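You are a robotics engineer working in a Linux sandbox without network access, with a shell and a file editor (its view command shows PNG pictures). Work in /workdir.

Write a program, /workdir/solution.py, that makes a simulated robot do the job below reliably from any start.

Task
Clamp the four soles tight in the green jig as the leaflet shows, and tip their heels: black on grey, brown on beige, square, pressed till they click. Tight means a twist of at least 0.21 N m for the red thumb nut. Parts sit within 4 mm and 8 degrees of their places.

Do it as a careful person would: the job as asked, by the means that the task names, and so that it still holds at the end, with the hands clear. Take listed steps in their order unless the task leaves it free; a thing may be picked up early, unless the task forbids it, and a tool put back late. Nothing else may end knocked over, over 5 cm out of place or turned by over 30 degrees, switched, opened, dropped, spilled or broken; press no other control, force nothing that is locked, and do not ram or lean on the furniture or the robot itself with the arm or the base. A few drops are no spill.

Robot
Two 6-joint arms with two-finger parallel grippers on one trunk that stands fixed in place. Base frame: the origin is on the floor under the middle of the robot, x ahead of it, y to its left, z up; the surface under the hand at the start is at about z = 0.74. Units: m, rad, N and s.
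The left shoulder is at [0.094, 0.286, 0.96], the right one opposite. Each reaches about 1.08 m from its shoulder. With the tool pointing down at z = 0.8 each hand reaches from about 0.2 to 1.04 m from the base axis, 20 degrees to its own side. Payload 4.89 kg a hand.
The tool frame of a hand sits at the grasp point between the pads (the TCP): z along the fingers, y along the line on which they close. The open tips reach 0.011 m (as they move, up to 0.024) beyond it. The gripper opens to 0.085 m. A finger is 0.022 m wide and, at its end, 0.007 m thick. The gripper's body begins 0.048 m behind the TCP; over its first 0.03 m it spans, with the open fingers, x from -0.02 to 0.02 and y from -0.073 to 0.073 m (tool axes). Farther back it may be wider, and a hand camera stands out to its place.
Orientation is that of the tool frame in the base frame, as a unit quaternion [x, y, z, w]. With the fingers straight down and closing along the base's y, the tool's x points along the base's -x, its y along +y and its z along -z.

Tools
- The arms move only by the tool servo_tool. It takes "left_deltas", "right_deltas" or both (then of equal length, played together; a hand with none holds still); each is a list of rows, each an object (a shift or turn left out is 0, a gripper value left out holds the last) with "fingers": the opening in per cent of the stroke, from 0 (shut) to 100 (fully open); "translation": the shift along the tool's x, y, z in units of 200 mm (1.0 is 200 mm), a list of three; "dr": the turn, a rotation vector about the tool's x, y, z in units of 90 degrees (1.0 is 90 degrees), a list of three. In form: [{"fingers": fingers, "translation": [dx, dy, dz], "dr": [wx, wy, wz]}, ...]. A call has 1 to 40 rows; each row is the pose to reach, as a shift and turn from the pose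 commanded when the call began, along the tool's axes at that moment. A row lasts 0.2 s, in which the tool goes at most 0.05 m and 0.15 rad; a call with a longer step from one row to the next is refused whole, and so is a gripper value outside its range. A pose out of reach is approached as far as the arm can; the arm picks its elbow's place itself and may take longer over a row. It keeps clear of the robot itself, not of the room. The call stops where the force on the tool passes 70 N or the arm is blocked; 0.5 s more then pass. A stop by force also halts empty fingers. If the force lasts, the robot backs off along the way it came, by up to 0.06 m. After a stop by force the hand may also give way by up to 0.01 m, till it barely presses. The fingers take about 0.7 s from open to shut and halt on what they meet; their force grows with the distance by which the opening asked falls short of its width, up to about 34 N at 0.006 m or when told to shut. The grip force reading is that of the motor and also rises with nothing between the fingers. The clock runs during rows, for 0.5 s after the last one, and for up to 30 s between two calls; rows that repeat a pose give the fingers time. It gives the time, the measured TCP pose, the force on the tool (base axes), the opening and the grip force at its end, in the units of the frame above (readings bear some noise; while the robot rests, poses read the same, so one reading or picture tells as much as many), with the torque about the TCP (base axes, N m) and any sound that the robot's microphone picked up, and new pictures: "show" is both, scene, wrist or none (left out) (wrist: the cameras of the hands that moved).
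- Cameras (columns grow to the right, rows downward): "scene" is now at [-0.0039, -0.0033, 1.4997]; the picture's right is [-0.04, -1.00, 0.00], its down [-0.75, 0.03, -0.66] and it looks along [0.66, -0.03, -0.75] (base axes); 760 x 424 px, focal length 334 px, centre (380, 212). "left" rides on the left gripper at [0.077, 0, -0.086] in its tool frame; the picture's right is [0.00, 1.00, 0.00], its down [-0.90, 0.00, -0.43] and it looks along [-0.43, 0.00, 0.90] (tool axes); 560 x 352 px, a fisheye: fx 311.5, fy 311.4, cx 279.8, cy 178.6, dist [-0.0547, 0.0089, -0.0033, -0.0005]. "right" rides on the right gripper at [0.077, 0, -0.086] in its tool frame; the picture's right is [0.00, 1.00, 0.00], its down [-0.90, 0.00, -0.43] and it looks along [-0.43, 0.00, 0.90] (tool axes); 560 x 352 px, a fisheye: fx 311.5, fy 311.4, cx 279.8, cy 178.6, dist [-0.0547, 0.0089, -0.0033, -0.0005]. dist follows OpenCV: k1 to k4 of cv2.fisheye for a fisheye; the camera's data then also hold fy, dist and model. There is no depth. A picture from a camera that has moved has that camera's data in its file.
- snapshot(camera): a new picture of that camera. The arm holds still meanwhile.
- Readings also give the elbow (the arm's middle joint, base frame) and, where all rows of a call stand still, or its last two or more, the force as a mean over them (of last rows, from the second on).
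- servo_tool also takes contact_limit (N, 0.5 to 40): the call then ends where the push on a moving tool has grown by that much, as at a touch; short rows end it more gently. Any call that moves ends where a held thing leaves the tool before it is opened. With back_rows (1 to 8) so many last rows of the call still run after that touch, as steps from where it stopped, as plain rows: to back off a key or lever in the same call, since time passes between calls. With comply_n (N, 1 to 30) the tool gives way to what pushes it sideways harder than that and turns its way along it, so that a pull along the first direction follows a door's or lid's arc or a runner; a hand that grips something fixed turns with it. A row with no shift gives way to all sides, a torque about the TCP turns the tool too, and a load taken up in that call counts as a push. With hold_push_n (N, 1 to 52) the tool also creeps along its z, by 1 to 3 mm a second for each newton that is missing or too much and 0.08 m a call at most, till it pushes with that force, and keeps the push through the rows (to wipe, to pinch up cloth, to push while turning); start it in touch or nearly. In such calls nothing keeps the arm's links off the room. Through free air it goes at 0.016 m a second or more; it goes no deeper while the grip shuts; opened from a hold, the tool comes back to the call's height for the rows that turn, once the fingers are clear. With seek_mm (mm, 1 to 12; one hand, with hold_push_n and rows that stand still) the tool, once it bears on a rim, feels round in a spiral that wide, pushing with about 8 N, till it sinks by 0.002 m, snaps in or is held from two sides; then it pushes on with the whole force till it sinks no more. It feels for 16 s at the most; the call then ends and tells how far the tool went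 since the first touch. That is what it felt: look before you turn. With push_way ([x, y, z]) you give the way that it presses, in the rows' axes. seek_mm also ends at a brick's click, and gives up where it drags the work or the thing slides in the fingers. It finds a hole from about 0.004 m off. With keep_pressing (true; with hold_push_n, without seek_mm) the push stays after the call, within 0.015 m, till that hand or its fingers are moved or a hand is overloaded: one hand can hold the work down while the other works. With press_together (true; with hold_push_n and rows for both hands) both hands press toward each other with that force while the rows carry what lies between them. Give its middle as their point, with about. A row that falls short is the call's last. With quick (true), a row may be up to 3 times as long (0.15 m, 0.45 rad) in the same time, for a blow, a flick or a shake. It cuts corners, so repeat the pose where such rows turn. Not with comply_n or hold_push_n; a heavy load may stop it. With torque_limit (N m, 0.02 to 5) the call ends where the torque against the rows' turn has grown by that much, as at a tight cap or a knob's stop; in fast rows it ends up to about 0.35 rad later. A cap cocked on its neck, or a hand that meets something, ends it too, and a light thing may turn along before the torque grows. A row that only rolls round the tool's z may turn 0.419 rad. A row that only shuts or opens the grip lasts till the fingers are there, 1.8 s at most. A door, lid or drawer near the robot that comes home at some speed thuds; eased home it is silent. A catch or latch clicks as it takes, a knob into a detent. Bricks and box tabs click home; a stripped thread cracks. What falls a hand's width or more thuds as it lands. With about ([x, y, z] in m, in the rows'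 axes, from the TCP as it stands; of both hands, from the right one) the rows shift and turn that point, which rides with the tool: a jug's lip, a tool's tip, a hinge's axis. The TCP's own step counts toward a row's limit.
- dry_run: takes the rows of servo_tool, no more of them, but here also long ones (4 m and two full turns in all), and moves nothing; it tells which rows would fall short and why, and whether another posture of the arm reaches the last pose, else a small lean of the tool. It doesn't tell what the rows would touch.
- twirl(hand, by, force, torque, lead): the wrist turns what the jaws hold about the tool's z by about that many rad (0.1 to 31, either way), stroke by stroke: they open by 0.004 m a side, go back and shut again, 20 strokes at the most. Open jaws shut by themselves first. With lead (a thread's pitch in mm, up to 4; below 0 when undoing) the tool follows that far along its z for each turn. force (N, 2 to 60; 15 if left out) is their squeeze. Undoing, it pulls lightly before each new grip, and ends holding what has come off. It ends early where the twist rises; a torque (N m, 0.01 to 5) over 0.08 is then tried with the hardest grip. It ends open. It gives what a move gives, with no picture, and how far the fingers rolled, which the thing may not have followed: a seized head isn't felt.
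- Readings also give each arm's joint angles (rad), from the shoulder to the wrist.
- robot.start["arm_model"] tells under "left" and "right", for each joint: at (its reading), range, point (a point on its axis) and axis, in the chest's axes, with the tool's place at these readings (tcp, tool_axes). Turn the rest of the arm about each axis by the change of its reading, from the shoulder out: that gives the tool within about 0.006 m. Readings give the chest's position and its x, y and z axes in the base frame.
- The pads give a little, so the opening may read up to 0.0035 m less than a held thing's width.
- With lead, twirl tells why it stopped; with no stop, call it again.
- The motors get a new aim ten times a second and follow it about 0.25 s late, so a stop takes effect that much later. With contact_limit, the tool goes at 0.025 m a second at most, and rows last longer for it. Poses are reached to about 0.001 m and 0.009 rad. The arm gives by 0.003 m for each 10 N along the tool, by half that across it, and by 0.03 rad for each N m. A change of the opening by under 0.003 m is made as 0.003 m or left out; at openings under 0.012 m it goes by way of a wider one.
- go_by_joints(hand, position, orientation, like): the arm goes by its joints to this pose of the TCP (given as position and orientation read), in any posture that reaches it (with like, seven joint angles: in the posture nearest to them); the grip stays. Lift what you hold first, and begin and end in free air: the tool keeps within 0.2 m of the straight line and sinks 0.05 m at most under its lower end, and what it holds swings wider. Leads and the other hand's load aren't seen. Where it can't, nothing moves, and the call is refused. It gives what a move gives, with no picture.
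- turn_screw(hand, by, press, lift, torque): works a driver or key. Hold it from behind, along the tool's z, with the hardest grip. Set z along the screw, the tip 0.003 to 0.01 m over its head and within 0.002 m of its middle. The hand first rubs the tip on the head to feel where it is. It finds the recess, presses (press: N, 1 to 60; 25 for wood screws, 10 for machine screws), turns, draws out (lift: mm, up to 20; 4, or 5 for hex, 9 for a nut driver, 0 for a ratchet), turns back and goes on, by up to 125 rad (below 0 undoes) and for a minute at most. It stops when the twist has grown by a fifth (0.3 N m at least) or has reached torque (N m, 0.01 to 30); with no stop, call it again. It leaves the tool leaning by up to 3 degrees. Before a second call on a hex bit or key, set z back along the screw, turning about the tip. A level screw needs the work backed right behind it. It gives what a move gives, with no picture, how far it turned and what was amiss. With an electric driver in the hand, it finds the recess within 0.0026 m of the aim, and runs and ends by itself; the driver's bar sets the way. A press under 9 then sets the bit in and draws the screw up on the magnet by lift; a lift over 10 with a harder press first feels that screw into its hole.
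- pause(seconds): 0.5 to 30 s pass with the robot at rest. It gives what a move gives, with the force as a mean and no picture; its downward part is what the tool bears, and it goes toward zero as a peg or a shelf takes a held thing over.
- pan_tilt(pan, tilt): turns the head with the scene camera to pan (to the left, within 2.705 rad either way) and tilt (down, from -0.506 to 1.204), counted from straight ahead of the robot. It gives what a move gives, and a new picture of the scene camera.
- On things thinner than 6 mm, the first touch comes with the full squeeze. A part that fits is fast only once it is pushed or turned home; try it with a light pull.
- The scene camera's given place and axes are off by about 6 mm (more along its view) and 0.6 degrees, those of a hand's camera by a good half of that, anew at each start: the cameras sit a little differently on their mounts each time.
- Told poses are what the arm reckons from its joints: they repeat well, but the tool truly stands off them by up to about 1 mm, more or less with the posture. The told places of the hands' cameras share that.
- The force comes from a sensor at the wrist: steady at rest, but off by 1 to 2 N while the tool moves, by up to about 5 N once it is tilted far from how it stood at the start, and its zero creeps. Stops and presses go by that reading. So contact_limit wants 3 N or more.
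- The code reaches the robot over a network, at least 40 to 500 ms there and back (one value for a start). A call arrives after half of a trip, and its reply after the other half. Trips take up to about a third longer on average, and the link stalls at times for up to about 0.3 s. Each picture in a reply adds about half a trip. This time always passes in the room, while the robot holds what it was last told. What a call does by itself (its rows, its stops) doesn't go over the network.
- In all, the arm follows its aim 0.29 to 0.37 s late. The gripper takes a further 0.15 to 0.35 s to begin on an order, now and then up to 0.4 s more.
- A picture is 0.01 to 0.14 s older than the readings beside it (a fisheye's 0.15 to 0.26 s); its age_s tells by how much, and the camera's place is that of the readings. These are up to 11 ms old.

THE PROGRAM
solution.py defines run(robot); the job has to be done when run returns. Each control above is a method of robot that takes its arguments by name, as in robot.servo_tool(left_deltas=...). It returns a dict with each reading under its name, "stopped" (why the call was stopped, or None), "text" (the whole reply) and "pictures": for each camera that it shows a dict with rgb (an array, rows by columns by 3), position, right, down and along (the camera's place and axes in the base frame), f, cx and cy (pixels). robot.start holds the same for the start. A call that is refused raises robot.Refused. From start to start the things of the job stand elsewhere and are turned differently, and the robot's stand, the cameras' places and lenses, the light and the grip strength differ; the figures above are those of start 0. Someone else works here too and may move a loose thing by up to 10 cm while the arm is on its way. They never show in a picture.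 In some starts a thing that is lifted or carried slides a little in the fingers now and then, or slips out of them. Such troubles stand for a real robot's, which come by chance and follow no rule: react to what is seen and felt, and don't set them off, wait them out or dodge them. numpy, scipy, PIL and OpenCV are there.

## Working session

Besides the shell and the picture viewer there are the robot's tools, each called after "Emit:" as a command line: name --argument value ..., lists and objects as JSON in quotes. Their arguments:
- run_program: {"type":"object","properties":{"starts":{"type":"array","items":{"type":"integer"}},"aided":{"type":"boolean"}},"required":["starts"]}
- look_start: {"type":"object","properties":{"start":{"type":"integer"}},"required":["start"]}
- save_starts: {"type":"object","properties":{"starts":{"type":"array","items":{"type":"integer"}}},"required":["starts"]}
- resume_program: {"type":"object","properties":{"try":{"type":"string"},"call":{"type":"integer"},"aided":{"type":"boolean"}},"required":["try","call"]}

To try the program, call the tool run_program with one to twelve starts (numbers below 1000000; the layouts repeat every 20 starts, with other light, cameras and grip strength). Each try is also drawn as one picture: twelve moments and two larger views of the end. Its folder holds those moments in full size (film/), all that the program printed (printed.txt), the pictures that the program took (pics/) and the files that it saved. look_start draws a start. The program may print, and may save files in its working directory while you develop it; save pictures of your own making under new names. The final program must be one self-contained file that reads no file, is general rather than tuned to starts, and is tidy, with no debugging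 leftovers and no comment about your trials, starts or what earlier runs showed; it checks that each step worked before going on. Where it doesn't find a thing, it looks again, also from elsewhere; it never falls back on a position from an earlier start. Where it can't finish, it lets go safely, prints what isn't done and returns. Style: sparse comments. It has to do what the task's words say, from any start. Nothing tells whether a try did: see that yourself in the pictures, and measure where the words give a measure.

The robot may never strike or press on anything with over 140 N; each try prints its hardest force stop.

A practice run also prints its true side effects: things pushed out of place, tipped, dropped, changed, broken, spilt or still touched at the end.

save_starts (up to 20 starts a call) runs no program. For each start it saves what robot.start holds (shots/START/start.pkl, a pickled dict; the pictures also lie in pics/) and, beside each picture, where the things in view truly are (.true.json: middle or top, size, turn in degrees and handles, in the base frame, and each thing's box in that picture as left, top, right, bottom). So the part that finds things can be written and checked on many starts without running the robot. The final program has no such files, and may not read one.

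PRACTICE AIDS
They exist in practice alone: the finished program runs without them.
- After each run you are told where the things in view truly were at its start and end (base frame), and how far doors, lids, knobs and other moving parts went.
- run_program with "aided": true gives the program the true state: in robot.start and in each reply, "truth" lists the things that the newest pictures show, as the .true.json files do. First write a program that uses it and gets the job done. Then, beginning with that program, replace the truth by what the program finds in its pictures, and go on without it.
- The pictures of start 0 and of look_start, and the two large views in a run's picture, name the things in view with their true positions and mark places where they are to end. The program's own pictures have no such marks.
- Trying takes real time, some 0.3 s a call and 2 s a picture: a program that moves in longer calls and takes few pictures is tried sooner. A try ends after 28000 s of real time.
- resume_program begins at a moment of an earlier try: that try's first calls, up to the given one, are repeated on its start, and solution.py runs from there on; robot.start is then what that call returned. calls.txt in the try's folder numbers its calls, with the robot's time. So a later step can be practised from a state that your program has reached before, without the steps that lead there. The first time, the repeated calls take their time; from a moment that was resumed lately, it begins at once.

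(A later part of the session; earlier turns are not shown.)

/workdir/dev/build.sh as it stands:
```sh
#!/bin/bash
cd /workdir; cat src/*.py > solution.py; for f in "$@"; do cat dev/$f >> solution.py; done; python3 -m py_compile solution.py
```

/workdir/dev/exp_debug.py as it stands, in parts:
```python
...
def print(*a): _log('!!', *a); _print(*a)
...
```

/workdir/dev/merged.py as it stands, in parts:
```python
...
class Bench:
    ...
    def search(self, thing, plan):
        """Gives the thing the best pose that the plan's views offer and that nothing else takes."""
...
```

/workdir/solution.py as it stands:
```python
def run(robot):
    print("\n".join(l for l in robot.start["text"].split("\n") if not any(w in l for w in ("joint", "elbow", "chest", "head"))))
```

```bash
cd /workdir
sed -n 60,150p src/a_models.py; python3 - <<'EOF'
import glob,re,collections
n=collections.Counter()
for f in sorted(glob.glob('runs/04*/log.txt')):
    L=open(f).read().split('\n'); cur=None
    for i,l in enumerate(L):
        m=re.search(r'\] (PUT|PUT_ASIDE|PRESS|TIGHTEN) (.*?) \[',l)
        if m: cur=m[2].split()[-1]; 
        if 'hover off' in l: n[cur]+=1
        if 'seek_mm' in l:
            n[cur,'seek']+=1
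            if cur in('sole','bar'):
                saw=[x for x in L[i+1:i+9] if 'saw' in x][:1]
                print(f.split('/')[1],cur,re.sub(r"\{.*?'seek_mm': (\d)\}",r'\1',l)[:210].replace('servo_tool','').replace('tool went since the first touch',''),'\n        ',saw[0].split('moved')[-1] if saw else '')
print(n)
EOF
```

```text
    The pads close on the point, their ends one of the depths below it; held, it reads between the widths.
    """
    point, alongs, rolls, distance, partings = np.zeros(3), [0.0], [0.0], 0.14, None
    turns, proud, play, slant, askew = [0.0], 0.0, 0.003, 0.025, 0.09
    touch, pace, graze, shy = 5, 0.002, 4, 0.0035

    def __init__(self, name, seat=None):
        super().__init__(name)
        self.seat, self.failed_grasps = seat, []

    def off_seat(self, pose=None):
        return inverse(self.frame @ self.seat) @ (self.pose if pose is None else pose)

    def over_seat(self, pose):
        return self.frame is not None and self.seat is not None and math.hypot(*self.off_seat(pose)[:2, 3]) < 0.006

    def sits(self):
        """Whether it is believed to be in its seat."""
        if self.pose is None or not self.over_seat(self.pose):
            return False
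        off = self.off_seat()
        square = min(abs(wrapped(heading(off) - turn)) for turn in self.turns) < self.askew
        home = math.hypot(*off[:2, 3]) < self.play and -0.004 < off[2, 3] < self.proud + 0.004
        return square and home and tilt(off) < self.slant

    def upright(self):
        return tilt(self.pose) < 0.3

    def body(self):
        return np.vstack([skin(solid, 0.006) for solid in self.solids])

    def grip_axes(self):
        return [self.pose[:3, 1], -self.pose[:3, 1]]

    def rightings(self, hold):
        """Rolls of the tool for laying it down from a rough hold, each with a cost."""
        return [(0.0, 0.0)]

    def leans(self):
        return 0.0, 0.15, -0.15, 0.3, -0.3, 0.45

    def ways_down(self, hold):
        """Pitches of the tool for setting it down, each with a cost."""
        return [(-lean_of(hold), 0.0)]


def lean_of(hold):
    """How far a held thing is tipped about the closing line while the fingers point down."""
    return math.atan2(hold[0, 2], -hold[2, 2])


class Sole(Part):
    """Its frame lies under its middle, x toward the heel."""
    yaws, levels = np.radians(np.arange(0, 360, 4)), [TABLE + 0.004, JIG_TOP + 0.01]
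    leeway, support = (0.002, 0.002, 0.002, 0.003, 0.015, 0.03), 0.7
    solids = [np.vstack([box([x], (-width, width), (0, top)) for x, width in SOLE_WIDTHS[first:last]])
              for first, last, top in ((0, 6, 0.017), (5, 7, 0.016), (6, 8, 0.012), (7, 11, 0.01))]
    solids += [cylinder(x, 0, radius, (0, top))
               for x, radius, top in ((0.1, 0.023, 0.013), (0.103, 0.017, 0.02), (0.105, 0.012, 0.027))]
    solids += [box((0.097, 0.114), (-0.0085, 0.0085), (0, RING[2]))]
    room = [box(span, (-half, half), [0]) for span, half in (((-0.14, 0.02), 0.052), ((0.005, 0.053), 0.06), ((0, 0.143), 0.035))]
    depths, alongs = (0.0045, 0.002), (0.0, -0.01, 0.012)
    openings, partings, width, widths = (0.078, 0.068, 0.06), (0.06,), 0.036, (0.028, 0.056)

    def __init__(self, hand, colour, slot):
        super().__init__(f"{hand} {colour} sole", placed([-0.0387, slot, 0]))
        self.point = np.array([0.029, 0.0016 if hand == "left" else -0.0016, 0.008])
        label = circle(LABEL, 0.017, 32), "white" if hand == "left" else "yellow"
        self.parts = [label, (circle(RING, 0.00535), "steel")]
        rim = [(x, side * width, 0.016) for side in (1, -1) for x, width in SOLE_WIDTHS[:9][::side]]
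        self.marks = [(np.array(rim), colour), label]

    def guesses(self, pose):
        level = placed(pose[:3, 3], heading(pose))
        others = [level @ placed(LABEL, yaw, pitch) @ placed(-LABEL)
                  for pitch in (0, -0.06, 0.06) for yaw in np.radians([0, 3, -3, 6, -6, 9, -9])]
        return [(guess, self.leeway) for guess in [unrolled(pose)] + others]

    def upsets(self, pose):
        line = (RING - LABEL) / np.linalg.norm(RING - LABEL)
        return [pose @ rigid(turned(roll * line), LABEL) @ placed(-LABEL) for roll in (0.33, -0.33)]


class Bar(Part):
    yaws, levels = np.radians(np.arange(0, 180, 2)), [TABLE + 0.01, JIG_TOP + 0.025]
    leeway, support = (0.002, 0.002, 0.002, 0.003, 0.03, 0.05), 0.62
    solids = [box((-0.175, 0.175), (-0.012, 0.012), (-0.007, 0.007))]
    room = [box((-0.18, 0.18), (-0.016, 0.016), [0]), box((-0.02, 0.02), (-0.034, 0.034), [0])]
    marks = [(solids[0][1::2], "steel")]
    parts = marks + [(cylinder(x, 0, 0.0045, [0.0062]), "hole") for x in STUDS]
040_start563 sole [52 204s]      3 left [0.6443 0.0956 0.7807] F [0.5, 0.6, 1.3] w 0.0364 the left : [-0.0029, 0.0014, -0.0041]|stopped in row 5 (left hand): it sank and bears again, or i 
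          2.0 seat [-0.7  0.2 -0. ] 0.3 TRUE err [-0.4  0.1 -0. ] yaw 0.4 tilt 0
040_start563 sole [72 274s]      3 right [ 0.6511 -0.0053  0.7802] F [-0.3, 1.2, 5.5] w 0.0357 the right : [0.004, -0.0015, -0.0003] 
          3.7 seat [ 0.3  0.  -0.4] -0.1 TRUE err [-0.2  0.3 -0.4] yaw -0.0 tilt 0
040_start563 sole [93 340s]      3 left [ 0.649  -0.0926  0.781 ] F [1.1, -0.4, 0.7] w 0.0354 the left : [0.0003, 0.0032, -0.0036]|stopped in row 5 (left hand): it sank and bears again, o 
          3.8 seat [-0.9  0.1 -0.2] 0.3 TRUE err [-0.2 -0.  -0.2] yaw 0.4 tilt 0
040_start565 sole [138 493s]      3 right [ 0.6475 -0.0478  0.7796] F [-1.7, -1.7, 7.6] w 0.0344 the right : [0.0011, -0.003, -0.0005] 
          2.5 seat [-0.9  0.   0.1] -0.3 TRUE err [ 0.4 -0.3  0.1] yaw -0.2 tilt 0
040_start565 bar [160 550s]      3 left [0.658  0.1012 0.7913] F [-0.4, -0.2, -0.8] w 0.0239 the left : [0.0004, 0.001, -0.0092]|stopped in row 5 (left hand): it sank and bears again, or 
          0.8 seat [-0.2 -1.1 -0.5] 0.4 TRUE err [ 0.1  0.6 -0.5] yaw 0.5 tilt 0
040_start571 sole [116 424s]      3 right [ 0.7459 -0.045   0.7802] F [0.4, -0.1, 1.6] w 0.0368 the right : [-0.0015, -0.001, -0.0052]|stopped in row 5 (right hand): it sank and bears aga 
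          0.9 seat [-0.4 -0.3 -0. ] -0.1 TRUE err [ 0.2 -0.4 -0. ] yaw -0.0 tilt 0
040_start579 sole [121 401s]      3 right [ 0.6983 -0.1858  0.7795] F [-4.9, -1.5, 7.5] w 0.0372 the right : [0.0016, 0.0084, -0.0004] 
          7.8 seat [ 0.8  0.7 -0.3] -0.0 TRUE err [-0.1  0.2 -0.3] yaw -0.1 tilt 0
040_start579 bar [139 444s]      3 right [ 0.7084 -0.0499  0.7914] F [0.6, 0.7, -1.6] w 0.0239 the right : [0.0015, 0.0002, -0.0246]|stopped in row 5 (right hand): it sank and bears agai 
          0.7 seat [ 0.4 -1.2 -0.8] -0.1 TRUE err [ 0.1 -0.4 -0.8] yaw -0.2 tilt 0
042_start565 bar [164 544s]      3 left [0.6571 0.0996 0.7908] F [0.8, -1.4, -2.3] w 0.0239 the left : [-0.0003, 0.0006, -0.0007]|stopped in row 5 (left hand): it sank and bears again, o 
          0.8 seat [ 0.7 -0.2 -0.9] 0.0 TRUE err [ 0.3 -0.7 -0.9] yaw 0.1 tilt 0
042_start571 bar [137 489s]      3 left [0.7589 0.0993 0.7909] F [-0.2, 0.3, -1.3] w 0.024 the left : [0.0016, -0.0006, -0.0008]|stopped in row 5 (left hand): it sank and bears again, or 
          0.6 seat [-0.6 -1.7 -1.2] 0.0 TRUE err [-0.3  0.2 -1.2] yaw 0.1 tilt 0
042_start582 sole [88 352s]      3 left [ 0.6455 -0.0037  0.7798] F [0.8, 0.2, 0.8] w 0.0351 the left : [-0.0013, 0.002, 0.0]|stopped in row 5 (left hand): it sank and bears again, or is  
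          1.6 seat [-0.3  0.9 -0.3] 0.0 TRUE err [-0.1  0.8 -0.3] yaw 0.0 tilt 0
042_start582 bar [153 560s]      3 right [ 0.658  -0.1505  0.7908] F [-0.1, -0.4, -0.2] w 0.0242 the right : [0.0004, -0.0005, -0.0088]|stopped in row 5 (right hand): it sank and bears a 
          0.1 seat [ 0.9 -1.2 -1.2] -0.3 TRUE err [ 0.1 -0.5 -1.2] yaw -0.3 tilt 0
042_start598 sole [86 298s]      3 right [ 0.6468 -0.0046  0.7807] F [0.5, -0.2, 0.6] w 0.0364 the right : [-0.0007, -0.001, -0.0043]|stopped in row 5 (right hand): it sank and bears agai 
          0.7 seat [-1.  -0.5 -0.4] -0.3 TRUE err [ 1.  -0.1 -0.4] yaw -0.4 tilt 0
042_start598 sole [123 417s]      3 right [ 0.6468 -0.1939  0.7798] F [-0.5, 0.3, 1.5] w 0.0372 the right : [0.0001, -0.0001, -0.0051]|stopped in row 5 (right hand): it sank and bears aga 
          1.7 seat [ 0.7 -0.2 -0.2] 0.6 TRUE err [ 0.6  0.2 -0.2] yaw -0.4 tilt 0
044_start587 sole [60 236s]      3 left [0.6469 0.0955 0.78  ] F [0.8, -0.1, 0.7] w 0.0356 the left : [-0.0007, 0.0011, -0.0043]|stopped in row 5 (left hand): it sank and bears again, or  
          1.0 seat [-0.9  0.3 -0.1] 0.4 
044_start587 sole [81 301s]      3 right [ 0.652  -0.0041  0.7795] F [-1.0, -0.5, 1.7] w 0.0348 the right : [0.0043, 0.0003, -0.0039]|stopped in row 5 (right hand): it sank and bears agai 
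          4.8 seat [ 0.2 -0.1 -0.5] -0.1 
044_start587 bar [197 653s]      3 right [ 0.6579 -0.0494  0.798 ] F [-0.6, 0.7, -0.7] w 0.024 the right : [-0.0006, 0.0008, -0.0094]|stopped in row 5 (right hand): it sank and bears aga 
          0.4 seat [ 0.1 -0.6 -1. ] 0.1 
044_start589 sole [134 474s]      3 right [ 0.649  -0.1916  0.7793] F [-0.7, 0.2, 2.0] w 0.0363 the right : [0.0027, 0.0022, -0.0052]|stopped in row 5 (right hand): it sank and bears agai 
          1.5 seat [ 0.3  0.8 -0.1] -0.0 
044_start593 sole [99 334s]      3 left [0.6962 0.0975 0.7824] F [0.2, -0.5, 1.4] w 0.0367 the left : [-0.001, 0.0014, -0.0047]|stopped in row 5 (left hand): it sank and bears again, or i 
          0.9 seat [-0.8  0.6 -0.5] 0.3 
044_start593 sole [121 400s]      3 left [0.6963 0.007  0.7802] F [0.5, 0.3, 0.7] w 0.0364 the left : [-0.0012, 0.0029, -0.005]|stopped in row 5 (left hand): it sank and bears again, or i 
          1.9 seat [-1.   0.8 -0.1] 0.1 
044_start593 bar [192 604s]      3 left [0.708  0.0505 0.7998] F [-0.8, 0.5, -2.3] w 0.0239 the left : [0.0003, -0.0001, -0.0144]|stopped in row 5 (left hand): it sank and bears again, o 
          0.5 seat [-0.6 -1.  -0.5] 0.1 
044_start595 sole [161 504s]      3 right [ 0.6485 -0.2978  0.7814] F [2.1, 0.3, 1.6] w 0.0359 the right : [0.0006, -0.0036, -0.0032]|stopped in row 5 (right hand): it sank and bears agai 
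          4.3 seat [ 0.7 -0.9  0. ] 0.1 
044_start595 bar [177 559s]      3 right [ 0.6587 -0.1498  0.7894] F [-1.6, 10.4, 3.4] w 0.0239 the right : [0.0017, 0.0002, -0.002] 
          2.0 seat [ 0.2 -1.8 -0.2] 0.0 
047_start602 sole [118 437s]      3 left [ 0.6503 -0.1954  0.7802] F [-1.9, -0.1, 1.0] w 0.0344 the left : [0.0035, -0.0002, -0.0046]|stopped in row 5 (left hand): it sank and bears again 
          2.8 seat [ 1.1  0.2 -0.2] 0.5 
047_start602 bar [157 564s]      3 right [ 0.6582 -0.1507  0.7908] F [-0.6, -0.6, -1.7] w 0.0239 the right : [0.0002, 0.0004, -0.0129]|stopped in row 5 (right hand): it sank and bears ag 
          0.4 seat [-0.7 -1.2 -1.6] 0.1 
047_start605 sole [91 325s]      3 left [0.6459 0.2444 0.7799] F [1.2, -0.6, 0.1] w 0.0357 the left : [-0.0016, 0.0008, -0.0046]|stopped in row 5 (left hand): it sank and bears again, or  
          1.5 seat [-0.6  0.2 -0.6] 0.3 
047_start605 bar [173 541s]      3 left [0.6583 0.0996 0.7908] F [-0.2, 0.8, -1.3] w 0.0239 the left : [0.0007, -0.0006, -0.0131]|stopped in row 5 (left hand): it sank and bears again, o 
          0.5 seat [-0.3 -1.1 -1.4] 0.3 
047_start606 bar [140 450s]      3 left [ 0.7073 -0.0014  0.7904] F [2.3, 1.6, 3.9] w 0.024 the left : [-0.0007, -0.002, -0.0017] 
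          1.7 seat [-1.5  0.1 -0.9] 0.0 
047_start607 sole [115 395s]      3 right [ 0.6465 -0.1949  0.7791] F [1.3, 0.1, 1.1] w 0.0365 the right : [-0.0007, -0.0009, -0.0048]|stopped in row 5 (right hand): it sank and bears aga 
          0.3 seat [-0.8 -0.3 -0. ] -0.3 
047_start607 bar [130 440s]      3 right [ 0.6589 -0.051   0.7918] F [-0.3, 0.1, -1.2] w 0.0239 the right : [0.0012, -0.0003, -0.0002]|stopped in row 5 (right hand): it sank and bears ag 
          0.2 seat [-0.6 -1.7 -0.4] -0.1 
047_start608 bar [130 441s]      3 left [0.7089 0.0499 0.7906] F [-3.6, 8.0, 5.1] w 0.0239 the left : [0.0016, -0.0014, -0.001] 
          1.0 seat [-0.8 -1.6 -0.4] -0.1 
048_start610 sole [124 418s]      3 right [ 0.6462 -0.1945  0.7795] F [1.0, 0.5, -0.5] w 0.0364 the right : [-0.0012, -0.0004, -0.0047]|stopped in row 5 (right hand): it sank and bears ag 
          1.0 seat [-0.9 -0.  -0.2] -0.1 
048_start611 sole [107 367s]      3 left [0.746  0.0584 0.7796] F [-0.7, -0.3, 0.6] w 0.0361 the left : [-0.0009, 0.0035, -0.0048]|stopped in row 5 (left hand): it sank and bears again, o 
          3.0 seat [-0.6  0.7 -0.6] 0.1 
048_start611 sole [124 421s]      3 right [ 0.7502 -0.0366  0.7798] F [-9.2, 4.3, 7.5] w 0.0356 the right : [0.0028, 0.0075, -0.0001] 
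          7.3 seat [ 0.9 -0.5 -0.5] 0.6 
048_start611 bar [146 473s]      3 left [0.7578 0.0998 0.7996] F [0.1, -0.1, 1.1] w 0.0241 the left : [0.0006, -0.0007, -0.0057]|stopped in row 5 (left hand): it sank and bears again, or 
          0.3 seat [-0.6 -0.9 -1.1] 0.4 
048_start611 bar [148 477s]      5 left [0.7582 0.1    0.7908] F [-0.2, 0.3, -1.5] w 0.0241 the left : [0.0002, 0.0003, -0.0088]|stopped in row 5 (left hand): it sank and bears again, or 
          0.3 seat [-0.6 -0.9 -1.1] 0.4 
048_start612 sole [96 311s]      3 left [0.745  0.1939 0.7961] F [-1.6, -0.8, 13.7] w 0.0112 the left : [-0.0035, -0.0025, 0.0088]|stops so far: 1, the hardest at 80 N|stopped in row 5 (l 
         
048_start612 sole [155 467s]      3 right [0.7493 0.0046 0.7807] F [-0.2, -2.2, 0.7] w 0.0356 the right : [0.0018, -0.0012, -0.0034]|stops so far: 1, the hardest at 80 N|stopped in row 5  
          1.2 seat [ 1.1 -0.1 -0.3] -0.4 
048_start613 sole [101 373s]      3 right [ 0.6991 -0.0972  0.7797] F [-0.6, -0.5, 1.6] w 0.0367 the right : [0.0015, -0.0028, -0.0053]|stopped in row 5 (right hand): it sank and bears ag 
          2.5 seat [ 0.3 -1.   0.4] 0.2 
048_start615 bar [143 454s]      3 right [ 0.6577 -0.1506  0.7913] F [0.5, -0.9, -1.2] w 0.024 the right : [0.0, -0.0011, -0.0088]|stopped in row 5 (right hand): it sank and bears again, 
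          0.6 seat [-0.7 -1.  -0. ] -0.4 
048_start616 sole [62 267s]      3 left [0.7501 0.0929 0.7828] F [-0.2, 1.3, 0.1] w 0.0343 the left : [0.0025, -0.0012, -0.0037]|stopped in row 5 (left hand): it sank and bears again, or  
          3.5 seat [ 1.1  0.  -0.1] -0.1 
048_start616 bar [149 544s]      3 right [ 0.7581 -0.0508  0.7982] F [-0.3, -0.8, -1.3] w 0.024 the right : [0.0009, -0.0009, -0.0232]|stopped in row 5 (right hand): it sank and bears ag 
          0.9 seat [ 1.2 -1.4 -0.8] -0.2 
048_start617 sole [73 280s]      3 left [0.6482 0.1944 0.7793] F [0.5, -0.9, 7.4] w 0.0357 the left : [0.0013, 0.0, -0.0004] 
          2.1 seat [-0.6  0.5 -0.1] -0.2 
048_start617 sole [94 354s]      3 right [0.6464 0.0968 0.7805] F [1.6, 0.7, 8.5] w 0.0353 the right : [-0.0004, -0.0001, -0.0001] 
          1.2 seat [-0.6 -0.2  0.1] -0.0 
048_start617 sole [132 469s]      3 right [ 0.6452 -0.0939  0.7798] F [-0.7, -1.1, 0.2] w 0.036 the right : [-0.001, -0.0004, -0.0029]|stopped in row 5 (right hand): it sank and bears aga 
          0.5 seat [-1.  -0.1  0. ] -0.1 
048_start617 bar [152 532s]      3 left [0.6584 0.0497 0.7916] F [-0.2, -1.1, -1.9] w 0.0241 the left : [0.0015, -0.0001, -0.0003]|stopped in row 5 (left hand): it sank and bears again,  
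          0.2 seat [-0.1 -1.8 -0.7] -0.1 
048_start618 sole [98 362s]      3 left [ 0.6449 -0.094   0.7802] F [0.7, -1.3, 0.1] w 0.036 the left : [-0.0015, 0.0023, -0.0042]|stopped in row 5 (left hand): it sank and bears again, o 
          2.3 seat [-0.8  0.1 -0.4] 0.3 
048_start619 sole [93 349s]      3 left [ 0.7021 -0.0935  0.7794] F [0.3, 5.3, 5.2] w 0.0344 the left : [0.0046, 0.0033, -0.0007] 
          3.8 seat [ 0.8 -0.2 -0.1] 0.3 
048_start624 bar [153 532s]      3 left [0.7571 0.0502 0.7954] F [-0.1, -0.1, -2.1] w 0.0241 the left : [0.0001, 0.0011, -0.0198]|stopped in row 5 (left hand): it sank and bears again, o 
          1.1 seat [-0.9 -0.7 -1. ] 0.1 
Counter({'tip': 319, 'sole': 172, 'nut': 113, ('tip', 'seek'): 112, 'bar': 46, ('sole', 'seek'): 30, ('nut', 'seek'): 30, ('bar', 'seek'): 19})
```

```bash
cd /workdir && cat > solution.py <<'EOF'
def run(robot):
    for w in (0.032,0.036,0.040,0.044,0.048,0.052,0.056,0.060):
        r=robot.servo_tool(right_deltas=[{"fingers":100*w/0.085}],show="wrist" if w in (0.032,0.060) else "none")
        print(w,r["right_position"],r["right_orientation"],r["right_contact_force"],r["right_wrist_torque"],r["right_gripper_width"],r["right_grasp_force"],r["stopped"])
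EOF
```

```text
(no output)
```

Emit:
resume_program --try "052_start668" --call 113

```text
start 668: the program ran to its end; ended at 440 s after 8 calls; force stops 0; side effects: none; picture: runs/063_start668/film.png
truly, at the start (base frame, m): left grey sandal sole middle [0.536, 0.297, 0.763], turned 7.0 degrees; right grey sandal sole middle [0.639, -0.209, 0.763], turned 0.0 degrees; left beige sandal sole middle [0.661, 0.464, 0.763], turned -169.0 degrees; right beige sandal sole middle [0.681, -0.325, 0.763], turned 172.0 degrees; clamp bar middle [0.844, 0.056, 0.747], turned -88.0 degrees; red thumb nut middle [0.942, 0.451, 0.749], turned -72.0 degrees; red thumb nut middle [1.001, 0.358, 0.749], turned -81.0 degrees; black peg tip middle [0.924, -0.307, 0.748], turned 146.0 degrees; black peg tip middle [0.815, -0.15, 0.748], turned 43.0 degrees; brown peg tip middle [0.921, -0.356, 0.748], turned 92.0 degrees; brown peg tip middle [0.881, -0.347, 0.748], turned -136.0 degrees; seat core middle [0.6, 0.575, 0.748], turned -90.0 degrees; water coupling middle [0.695, 0.575, 0.772], turned 90.0 degrees; cavity block middle [0.6, 0.652, 0.766], turned -90.0 degrees; copper sprue bush middle [0.75, 0.575, 0.762], turned -90.0 degrees; drilled holder middle [0.755, 0.575, 0.753], turned -90.0 degrees
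truly, at the end (base frame, m): left grey sandal sole middle [0.668, 0.194, 0.775], turned -180.0 degrees; right grey sandal sole middle [0.669, 0.096, 0.775], turned -180.0 degrees; left beige sandal sole middle [0.668, 0.004, 0.775], turned -180.0 degrees; right beige sandal sole middle [0.667, -0.094, 0.775], turned 180.0 degrees; clamp bar middle [0.844, 0.056, 0.747], turned -88.0 degrees; red thumb nut middle [0.942, 0.451, 0.749], turned -72.0 degrees; black peg tip middle [0.924, -0.307, 0.748], turned 146.0 degrees; black peg tip middle [0.406, 0.0, 0.748], turned 90.0 degrees; brown peg tip middle [0.921, -0.356, 0.748], turned 92.0 degrees; tip holder middle [0.855, -0.265, 0.753], turned -90.0 degrees; cavity block middle [0.6, 0.652, 0.766], turned -90.0 degrees; seat core middle [0.6, 0.575, 0.748], turned -90.0 degrees; brass thumb nut middle [0.58, 0.74, 0.749], turned 90.0 degrees; tipping leaflet middle [0.981, 0.111, 0.873], turned -91.0 degrees; water coupling middle [0.695, 0.575, 0.772], turned 90.0 degrees; core pin middle [0.58, 0.815, 0.758], turned -90.0 degrees
0.032 [0.7036, -0.0954, 0.7793] [0.025, 0.999, -0.002, -0.022] [0.0, 0.7, 1.6] [0.01, 0.0, -0.06] 0.0367 18.5 None
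0.036 [0.7044, -0.0954, 0.7793] [0.026, 0.999, -0.002, -0.022] [0.2, 0.2, 1.3] [0.01, -0.07, -0.05] 0.0397 11.7 None
0.04 [0.7035, -0.0957, 0.7797] [0.026, 0.999, -0.002, -0.022] [-0.6, -0.3, 2.8] [0.06, 0.03, -0.01] 0.042 7.8 None
0.044 [0.7035, -0.0959, 0.7789] [0.026, 0.999, -0.002, -0.022] [0.0, -0.2, 0.2] [0.01, 0.0, 0.01] 0.0456 2.4 None
0.048 [0.7035, -0.0955, 0.779] [0.025, 0.999, -0.001, -0.022] [0.1, 1.9, -0.1] [0.05, -0.01, 0.0] 0.0483 0.6 None
0.052 [0.7035, -0.0956, 0.779] [0.025, 0.999, -0.001, -0.022] [-0.3, 0.6, 0.7] [0.05, -0.02, 0.0] 0.0527 0.3 None
0.056 [0.7036, -0.0957, 0.779] [0.025, 0.999, -0.001, -0.022] [0.2, -0.2, 0.3] [0.04, 0.02, -0.02] 0.0567 0.1 None
0.06 [0.7035, -0.0958, 0.779] [0.025, 0.999, -0.001, -0.022] [0.1, -0.8, 0.2] [0.05, 0.01, -0.02] 0.0605 0.0 None
```

```bash
cd /workdir && cat > solution.py <<'EOF'
def run(robot):
    for w in (0.060,):
        r=robot.servo_tool(right_deltas=[{"fingers":100*w/0.085}],show="wrist")
        print(w,r["right_position"],r["right_orientation"],r["right_contact_force"],r["right_wrist_torque"],r["right_gripper_width"],r["right_grasp_force"],r["stopped"])
EOF
```

```text
(no output)
```

Emit:
resume_program --try "052_start668" --call 113

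```text
start 668: the program ran to its end; ended at 426 s after 1 calls; force stops 1, the hardest at 654 N; side effects: none; picture: runs/064_start668/film.png
truly, at the start (base frame, m): left grey sandal sole middle [0.536, 0.297, 0.763], turned 7.0 degrees; right grey sandal sole middle [0.639, -0.209, 0.763], turned 0.0 degrees; left beige sandal sole middle [0.661, 0.464, 0.763], turned -169.0 degrees; right beige sandal sole middle [0.681, -0.325, 0.763], turned 172.0 degrees; clamp bar middle [0.844, 0.056, 0.747], turned -88.0 degrees; red thumb nut middle [0.942, 0.451, 0.749], turned -72.0 degrees; red thumb nut middle [1.001, 0.358, 0.749], turned -81.0 degrees; black peg tip middle [0.924, -0.307, 0.748], turned 146.0 degrees; black peg tip middle [0.815, -0.15, 0.748], turned 43.0 degrees; brown peg tip middle [0.921, -0.356, 0.748], turned 92.0 degrees; brown peg tip middle [0.881, -0.347, 0.748], turned -136.0 degrees; seat core middle [0.6, 0.575, 0.748], turned -90.0 degrees; water coupling middle [0.695, 0.575, 0.772], turned 90.0 degrees; cavity block middle [0.6, 0.652, 0.766], turned -90.0 degrees; copper sprue bush middle [0.75, 0.575, 0.762], turned -90.0 degrees; drilled holder middle [0.755, 0.575, 0.753], turned -90.0 degrees
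truly, at the end (base frame, m): left grey sandal sole middle [0.668, 0.194, 0.775], turned -180.0 degrees; right grey sandal sole middle [0.669, 0.096, 0.775], turned -180.0 degrees; left beige sandal sole middle [0.668, 0.004, 0.775], turned -180.0 degrees; right beige sandal sole middle [0.666, -0.089, 0.78], turned 177.0 degrees; clamp bar middle [0.844, 0.056, 0.747], turned -88.0 degrees; red thumb nut middle [0.942, 0.451, 0.749], turned -72.0 degrees; black peg tip middle [0.924, -0.307, 0.748], turned 146.0 degrees; black peg tip middle [0.406, 0.0, 0.748], turned 90.0 degrees; brown peg tip middle [0.921, -0.356, 0.748], turned 92.0 degrees; tip holder middle [0.855, -0.265, 0.753], turned -90.0 degrees; cavity block middle [0.6, 0.652, 0.766], turned -90.0 degrees; seat core middle [0.6, 0.575, 0.748], turned -90.0 degrees; brass thumb nut middle [0.58, 0.74, 0.749], turned 90.0 degrees; tipping leaflet middle [0.981, 0.111, 0.873], turned -91.0 degrees; water coupling middle [0.695, 0.575, 0.772], turned 90.0 degrees; core pin middle [0.58, 0.815, 0.758], turned -90.0 degrees
0.06 [0.7077, -0.0926, 0.7738] [0.065, 0.995, 0.072, 0.003] [-2.4, -5.3, 4.8] [-0.03, -0.08, -0.02] 0.0628 0.1 stopped in row 1 (right hand): the force on the tool passed its limit at 654 N (the readings are from after the stop); the commanded pose is now the measured one
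```

```bash
cd /workdir && cat > solution.py <<'EOF'
def run(robot):
    r=robot.servo_tool(right_deltas=[{"fingers":100*w/0.085} for w in (0.036,0.040,0.044,0.048,0.052,0.056,0.060)],show="wrist")
    print(r["t"],r["right_position"],r["right_orientation"],r["right_contact_force"],r["right_wrist_torque"],r["right_gripper_width"],r["right_grasp_force"],r["stopped"])
EOF
```

```text
(no output)
```

Emit:
resume_program --try "052_start668" --call 113

```text
start 668: the program ran to its end; ended at 427 s after 1 calls; force stops 0; side effects: none; picture: runs/065_start668/film.png
truly, at the start (base frame, m): left grey sandal sole middle [0.536, 0.297, 0.763], turned 7.0 degrees; right grey sandal sole middle [0.639, -0.209, 0.763], turned 0.0 degrees; left beige sandal sole middle [0.661, 0.464, 0.763], turned -169.0 degrees; right beige sandal sole middle [0.681, -0.325, 0.763], turned 172.0 degrees; clamp bar middle [0.844, 0.056, 0.747], turned -88.0 degrees; red thumb nut middle [0.942, 0.451, 0.749], turned -72.0 degrees; red thumb nut middle [1.001, 0.358, 0.749], turned -81.0 degrees; black peg tip middle [0.924, -0.307, 0.748], turned 146.0 degrees; black peg tip middle [0.815, -0.15, 0.748], turned 43.0 degrees; brown peg tip middle [0.921, -0.356, 0.748], turned 92.0 degrees; brown peg tip middle [0.881, -0.347, 0.748], turned -136.0 degrees; seat core middle [0.6, 0.575, 0.748], turned -90.0 degrees; water coupling middle [0.695, 0.575, 0.772], turned 90.0 degrees; cavity block middle [0.6, 0.652, 0.766], turned -90.0 degrees; copper sprue bush middle [0.75, 0.575, 0.762], turned -90.0 degrees; drilled holder middle [0.755, 0.575, 0.753], turned -90.0 degrees
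truly, at the end (base frame, m): left grey sandal sole middle [0.668, 0.194, 0.775], turned -180.0 degrees; right grey sandal sole middle [0.669, 0.096, 0.775], turned -180.0 degrees; left beige sandal sole middle [0.668, 0.004, 0.775], turned -180.0 degrees; right beige sandal sole middle [0.668, -0.094, 0.775], turned 180.0 degrees; clamp bar middle [0.844, 0.056, 0.747], turned -88.0 degrees; red thumb nut middle [0.942, 0.451, 0.749], turned -72.0 degrees; black peg tip middle [0.924, -0.307, 0.748], turned 146.0 degrees; black peg tip middle [0.406, 0.0, 0.748], turned 90.0 degrees; brown peg tip middle [0.921, -0.356, 0.748], turned 92.0 degrees; tip holder middle [0.855, -0.265, 0.753], turned -90.0 degrees; cavity block middle [0.6, 0.652, 0.766], turned -90.0 degrees; seat core middle [0.6, 0.575, 0.748], turned -90.0 degrees; brass thumb nut middle [0.58, 0.74, 0.749], turned 90.0 degrees; tipping leaflet middle [0.981, 0.111, 0.873], turned -91.0 degrees; water coupling middle [0.695, 0.575, 0.772], turned 90.0 degrees; core pin middle [0.58, 0.815, 0.758], turned -90.0 degrees
427.1 [0.7037, -0.0957, 0.7788] [0.025, 0.999, -0.002, -0.021] [-0.5, -0.2, 0.2] [0.04, -0.08, -0.02] 0.0601 0.1 None
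```

```bash
cd /workdir
cat > solution.py <<'EOF'
import numpy as np
from scipy.spatial.transform import Rotation
def run(robot):
    r=robot.start; s=max(("left","right"),key=lambda s:r[s+"_grasp_force"])
    def p(n,r): print(n,r[s+"_position"],r[s+"_contact_force"],r[s+"_wrist_torque"],r[s+"_gripper_width"],(r["stopped"] or "")[:22])
    p("start",r)
    down=-Rotation.from_quat(r[s+"_orientation"]).as_matrix()[2]
    r=robot.servo_tool(**{s+"_deltas":[{"translation":(down*d/0.2).tolist()} for d in (.002,.004,.006,.008,.0095,.0095,.0095)]},contact_limit=10); p("firm",r)
    r=robot.servo_tool(**{s+"_deltas":[{"fingers":100*w/0.085} for w in (0.040,0.044,0.048,0.052,0.056,0.060)]}); p("open",r)
EOF
for a in 047_start605:91 047_start607:115 048_start611:107 048_start616:62 047_start602:118 048_start613:101; do grep -B3 "^\[${a#*:} " runs/${a%:*}/log.txt | cut -c1-170; done
```

```text
[85 308s]   held w 0.0363 off [0.  0.2 1.5]
[89 314s]   hover off [ 0.4 -0.1 19.3] w 0.0359 
[90 317s]     servo_tool {'contact_limit': 5} left [0.6478 0.2438 0.7861] F [-0.4, -0.3, -0.5] w 0.0359 stopped in row 9 (left hand): touch
[91 325s]     servo_tool {'hold_push_n': 10, 'seek_mm': 3} left [0.6459 0.2444 0.7799] F [1.2, -0.6, 0.1] w 0.0357 the left tool went since the first touch: [-0.0016, 0.0
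[109 376s]   held w 0.0369 off [0.  0.6 1. ]
[113 384s]   hover off [ 0.2 -0.  24.8] w 0.0369 
[114 387s]     servo_tool {'contact_limit': 5} right [ 0.6469 -0.1941  0.7837] F [-0.3, 0.0, -0.1] w 0.0369 stopped in row 13 (right hand): touch
[115 395s]     servo_tool {'hold_push_n': 10, 'seek_mm': 3} right [ 0.6465 -0.1949  0.7791] F [1.3, 0.1, 1.1] w 0.0365 the right tool went since the first touch: [-0.0007
[98 333s]   held w 0.0367 off [ 0.7 -0.5  1.5]
[105 356s]   hover off [ 0.7 -0.3 24.3] w 0.0364 
[106 360s]     servo_tool {'contact_limit': 5} left [0.7468 0.055  0.7843] F [-1.8, 0.1, 1.0] w 0.0364 stopped in row 13 (left hand): touch
[107 367s]     servo_tool {'hold_push_n': 10, 'seek_mm': 3} left [0.746  0.0584 0.7796] F [-0.7, -0.3, 0.6] w 0.0361 the left tool went since the first touch: [-0.0009, 0
[56 246s]   held w 0.036 off [-0.7 -0.5  1.9]
[60 253s]   hover off [-0.4  0.  19.3] w 0.036 
[61 256s]     servo_tool {'contact_limit': 5} left [0.7481 0.0945 0.7866] F [2.7, 0.6, 1.0] w 0.0348 stopped in row 10 (left hand): touch
[62 267s]     servo_tool {'hold_push_n': 10, 'seek_mm': 3} left [0.7501 0.0929 0.7828] F [-0.2, 1.3, 0.1] w 0.0343 the left tool went since the first touch: [0.0025, -0.0
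[112 408s]   held w 0.036 off [-1.1  0.1  1.1]
[116 423s]   hover off [-0.1 -0.2 24.9] w 0.0344 
[117 425s]     servo_tool {'contact_limit': 5} left [ 0.6467 -0.1954  0.792 ] F [-0.6, 0.5, -1.5] w 0.0344 stopped in row 9 (left hand): touch
[118 437s]     servo_tool {'hold_push_n': 10, 'seek_mm': 3} left [ 0.6503 -0.1954  0.7802] F [-1.9, -0.1, 1.0] w 0.0344 the left tool went since the first touch: [0.0035,
[93 344s]   held w 0.0375 off [0.3 0.  1.2]
[99 362s]   hover off [ 0.8 -0.5 25. ] w 0.0375 
[100 365s]     servo_tool {'contact_limit': 5} right [ 0.6973 -0.0944  0.7851] F [-0.5, 0.0, 0.4] w 0.0373 stopped in row 13 (right hand): touch
[101 373s]     servo_tool {'hold_push_n': 10, 'seek_mm': 3} right [ 0.6991 -0.0972  0.7797] F [-0.6, -0.5, 1.6] w 0.0367 the right tool went since the first touch: [0.001
```

Emit:
resume_program --try "047_start605" --call 90

```text
start 605: the program ran to its end; ended at 321 s after 2 calls; force stops 0; side effects: none; picture: runs/066_start605/film.png
truly, at the start (base frame, m): left grey sandal sole middle [0.618, 0.363, 0.763], turned -178.0 degrees; right grey sandal sole middle [0.595, -0.167, 0.763], turned 175.0 degrees; left beige sandal sole middle [0.548, 0.494, 0.763], turned -179.0 degrees; right beige sandal sole middle [0.606, -0.32, 0.763], turned 20.0 degrees; clamp bar middle [0.806, 0.138, 0.747], turned -91.0 degrees; red thumb nut middle [0.947, 0.37, 0.749], turned -80.0 degrees; red thumb nut middle [0.79, 0.407, 0.749], turned 94.0 degrees; black peg tip middle [0.605, -0.004, 0.76], turned -104.0 degrees; black peg tip middle [0.834, -0.154, 0.748], turned -100.0 degrees; brown peg tip middle [0.704, 0.012, 0.76], turned -128.0 degrees; brown peg tip middle [0.772, 0.008, 0.748],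 turned 123.0 degrees; tip holder middle [0.802, -0.179, 0.753], turned -90.0 degrees; water coupling middle [0.645, 0.625, 0.772], turned 90.0 degrees; guide pillar middle [0.765, 0.625, 0.792], turned -90.0 degrees; copper sprue bush middle [0.7, 0.625, 0.762], turned -90.0 degrees; tipping leaflet middle [0.937, 0.1, 0.873], turned -90.0 degrees
truly, at the end (base frame, m): left grey sandal sole middle [0.618, 0.244, 0.775], turned -180.0 degrees; right grey sandal sole middle [0.595, -0.167, 0.763], turned 175.0 degrees; left beige sandal sole middle [0.548, 0.494, 0.763], turned -179.0 degrees; right beige sandal sole middle [0.606, -0.32, 0.763], turned 20.0 degrees; clamp bar middle [0.806, 0.138, 0.747], turned -91.0 degrees; red thumb nut middle [0.947, 0.37, 0.749], turned -80.0 degrees; red thumb nut middle [0.79, 0.407, 0.749], turned 94.0 degrees; black peg tip middle [0.357, 0.001, 0.749], turned -90.0 degrees; black peg tip middle [0.834, -0.154, 0.748], turned -100.0 degrees; brown peg tip middle [0.364, 0.101, 0.746], turned -24.0 degrees; brown peg tip middle [0.358, -0.099, 0.748], turned 90.0 degrees; tipping leaflet middle [0.937, 0.1, 0.873], turned -90.0 degrees; water coupling middle [0.645, 0.625, 0.772], turned 90.0 degrees; copper sprue bush middle [0.7, 0.625, 0.762], turned -90.0 degrees; drilled holder middle [0.705, 0.625, 0.753], turned -90.0 degrees; seat core middle [0.55, 0.625, 0.748], turned -90.0 degrees
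start [0.6476, 0.2439, 0.7863] [-0.4, -0.3, -0.5] [0.05, -0.05, -0.03] 0.0359 stopped in row 9 (left
firm [0.6471, 0.2436, 0.7844] [0.2, 0.1, -0.9] [0.0, 0.02, -0.01] 0.0359 stopped in row 4 (left
open [0.6483, 0.2436, 0.784] [0.2, -0.1, -0.3] [0.03, 0.01, -0.02] 0.0596
```

Emit:
resume_program --try "048_start611" --call 106

```text
start 611: the program ran to its end; ended at 364 s after 2 calls; force stops 0; side effects: none; picture: runs/067_start611/film.png
truly, at the start (base frame, m): left grey sandal sole middle [0.701, 0.365, 0.763], turned -179.0 degrees; right grey sandal sole middle [0.696, -0.164, 0.763], turned 179.0 degrees; left beige sandal sole middle [0.74, 0.508, 0.763], turned 1.0 degrees; right beige sandal sole middle [0.718, -0.268, 0.763], turned -179.0 degrees; clamp bar middle [0.902, 0.132, 0.747], turned -92.0 degrees; red thumb nut middle [0.902, 0.4, 0.749], turned 18.0 degrees; red thumb nut middle [0.899, 0.341, 0.749], turned 84.0 degrees; black peg tip middle [0.91, 0.098, 0.762], turned 8.0 degrees; black peg tip middle [0.987, -0.242, 0.748], turned -3.0 degrees; brown peg tip middle [0.846, 0.061, 0.76], turned -127.0 degrees; brown peg tip middle [0.749, -0.344, 0.748], turned -119.0 degrees; water coupling middle [0.745, 0.625, 0.772], turned 90.0 degrees; copper sprue bush middle [0.8, 0.625, 0.762], turned -90.0 degrees; seat core middle [0.65, 0.625, 0.748], turned -90.0 degrees; guide pillar middle [0.865, 0.625, 0.792], turned -90.0 degrees; drilled holder middle [0.805, 0.625, 0.753], turned -90.0 degrees
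truly, at the end (base frame, m): left grey sandal sole middle [0.719, 0.244, 0.775], turned 180.0 degrees; right grey sandal sole middle [0.719, 0.146, 0.775], turned 180.0 degrees; left beige sandal sole middle [0.719, 0.053, 0.775], turned -180.0 degrees; right beige sandal sole middle [0.718, -0.268, 0.763], turned -179.0 degrees; clamp bar middle [0.902, 0.132, 0.747], turned -92.0 degrees; red thumb nut middle [0.902, 0.4, 0.749], turned 18.0 degrees; red thumb nut middle [0.899, 0.341, 0.749], turned 84.0 degrees; black peg tip middle [0.459, 0.0, 0.749], turned 0.0 degrees; black peg tip middle [0.987, -0.242, 0.748], turned -3.0 degrees; brown peg tip middle [0.457, 0.101, 0.748], turned -90.0 degrees; brown peg tip middle [0.749, -0.344, 0.748], turned -119.0 degrees; tipping leaflet middle [1.038, 0.111, 0.873], turned -90.0 degrees; tip holder middle [0.905, -0.215, 0.753], turned -90.0 degrees
start [0.747, 0.0547, 0.7842] [-1.8, 0.1, 1.0] [0.05, 0.13, -0.03] 0.0364 stopped in row 13 (lef
firm [0.7469, 0.0547, 0.784] [-2.2, 0.7, 1.6] [0.02, 0.07, -0.07] 0.0364 stopped in row 5 (left
open [0.748, 0.0537, 0.7843] [-0.3, 0.5, 0.0] [-0.08, -0.02, 0.02] 0.0599
```

Emit:
resume_program --try "048_start616" --call 61

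```text
start 616: the program ran to its end; ended at 261 s after 2 calls; force stops 0; side effects: none; picture: runs/068_start616/film.png
truly, at the start (base frame, m): left grey sandal sole middle [0.709, 0.218, 0.763], turned 180.0 degrees; right grey sandal sole middle [0.722, -0.305, 0.763], turned 179.0 degrees; left beige sandal sole middle [0.725, 0.349, 0.763], turned 6.0 degrees; right beige sandal sole middle [0.722, -0.423, 0.763], turned -174.0 degrees; clamp bar middle [0.9, -0.032, 0.747], turned -89.0 degrees; red thumb nut middle [1.004, 0.27, 0.749], turned -75.0 degrees; red thumb nut middle [0.967, 0.209, 0.749], turned 154.0 degrees; black peg tip middle [0.959, -0.476, 0.748], turned 153.0 degrees; black peg tip middle [0.914, -0.41, 0.76], turned -147.0 degrees; brown peg tip middle [0.893, -0.507, 0.748], turned 64.0 degrees; brown peg tip middle [0.853, -0.107, 0.76], turned 130.0 degrees; water coupling middle [0.745, 0.475, 0.772], turned 90.0 degrees; seat core middle [0.65, 0.475, 0.748], turned -90.0 degrees; cavity block middle [0.65, 0.552, 0.766], turned -90.0 degrees; copper sprue bush middle [0.8, 0.475, 0.762], turned -90.0 degrees; tip holder middle [0.92, -0.365, 0.753], turned -74.0 degrees
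truly, at the end (base frame, m): left grey sandal sole middle [0.718, 0.094, 0.775], turned -180.0 degrees; right grey sandal sole middle [0.722, -0.305, 0.763], turned 179.0 degrees; left beige sandal sole middle [0.725, 0.349, 0.763], turned 6.0 degrees; right beige sandal sole middle [0.722, -0.423, 0.763], turned -174.0 degrees; clamp bar middle [0.9, -0.032, 0.747], turned -89.0 degrees; red thumb nut middle [1.004, 0.27, 0.749], turned -75.0 degrees; red thumb nut middle [0.967, 0.209, 0.749], turned 154.0 degrees; black peg tip middle [0.959, -0.476, 0.748], turned 153.0 degrees; black peg tip middle [0.914, -0.41, 0.76], turned -147.0 degrees; brown peg tip middle [0.893, -0.507, 0.748], turned 64.0 degrees; brown peg tip middle [0.458, -0.049, 0.749], turned -180.0 degrees; tipping leaflet middle [1.037, -0.05, 0.873], turned -90.0 degrees; water coupling middle [0.745, 0.475, 0.772], turned 90.0 degrees; copper sprue bush middle [0.8, 0.475, 0.762], turned -90.0 degrees; drilled holder middle [0.805, 0.475, 0.753], turned -90.0 degrees; seat core middle [0.65, 0.475, 0.748], turned -90.0 degrees
start [0.7477, 0.0944, 0.7866] [2.7, 0.6, 1.0] [-0.06, -0.07, 0.01] 0.0348 stopped in row 10 (lef
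firm [0.7476, 0.0943, 0.7866] [3.5, 0.6, 1.1] [-0.08, -0.06, 0.04] 0.0348 stopped in row 5 (left
open [0.7475, 0.094, 0.7864] [-0.4, 0.7, 0.5] [-0.1, -0.04, 0.01] 0.0604
```

Emit:
resume_program --try "047_start602" --call 117

```text
start 602: the program ran to its end; ended at 431 s after 2 calls; force stops 0; side effects: none; picture: runs/069_start602/film.png
truly, at the start (base frame, m): left grey sandal sole middle [0.649, 0.11, 0.763], turned 180.0 degrees; right grey sandal sole middle [0.549, -0.376, 0.764], turned 171.0 degrees; left beige sandal sole middle [0.504, 0.226, 0.763], turned -173.0 degrees; right beige sandal sole middle [0.547, -0.537, 0.763], turned 18.0 degrees; clamp bar middle [0.795, -0.135, 0.747], turned -91.0 degrees; red thumb nut middle [0.841, 0.164, 0.749], turned -71.0 degrees; red thumb nut middle [0.959, 0.165, 0.749], turned 54.0 degrees; black peg tip middle [0.865, -0.461, 0.748], turned 152.0 degrees; black peg tip middle [0.727, -0.275, 0.76], turned 26.0 degrees; brown peg tip middle [0.641, -0.12, 0.76], turned 159.0 degrees; brown peg tip middle [0.671, -0.264, 0.76], turned -8.0 degrees; water coupling middle [0.645, 0.375, 0.772], turned 90.0 degrees; seat core middle [0.55, 0.375, 0.748], turned -90.0 degrees; tip holder middle [0.805, -0.465, 0.753], turned -90.0 degrees; copper sprue bush middle [0.7, 0.375, 0.762], turned -90.0 degrees; drilled holder middle [0.705, 0.375, 0.753], turned -90.0 degrees
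truly, at the end (base frame, m): left grey sandal sole middle [0.619, -0.006, 0.775], turned -180.0 degrees; right grey sandal sole middle [0.618, -0.104, 0.775], turned -180.0 degrees; left beige sandal sole middle [0.618, -0.196, 0.775], turned -180.0 degrees; right beige sandal sole middle [0.547, -0.537, 0.763], turned 18.0 degrees; clamp bar middle [0.795, -0.135, 0.747], turned -91.0 degrees; red thumb nut middle [0.841, 0.164, 0.749], turned -71.0 degrees; red thumb nut middle [0.959, 0.165, 0.749], turned 54.0 degrees; black peg tip middle [0.865, -0.461, 0.748], turned 152.0 degrees; black peg tip middle [0.357, 0.0, 0.748], turned 90.0 degrees; brown peg tip middle [0.357, -0.099, 0.748], turned -180.0 degrees; brown peg tip middle [0.362, 0.101, 0.745], turned -80.0 degrees; tipping leaflet middle [0.936, -0.146, 0.873], turned -91.0 degrees; tip holder middle [0.805, -0.465, 0.753], turned -90.0 degrees
start [0.6465, -0.1952, 0.792] [-0.6, 0.5, -1.5] [-0.05, -0.08, 0.02] 0.0344 stopped in row 9 (left
firm [0.6469, -0.1953, 0.785] [2.5, 0.0, 3.7] [-0.09, 0.2, 0.19] 0.0344 
open [0.6468, -0.1952, 0.7848] [-0.8, -0.1, -0.4] [0.01, -0.12, 0.03] 0.0601
```

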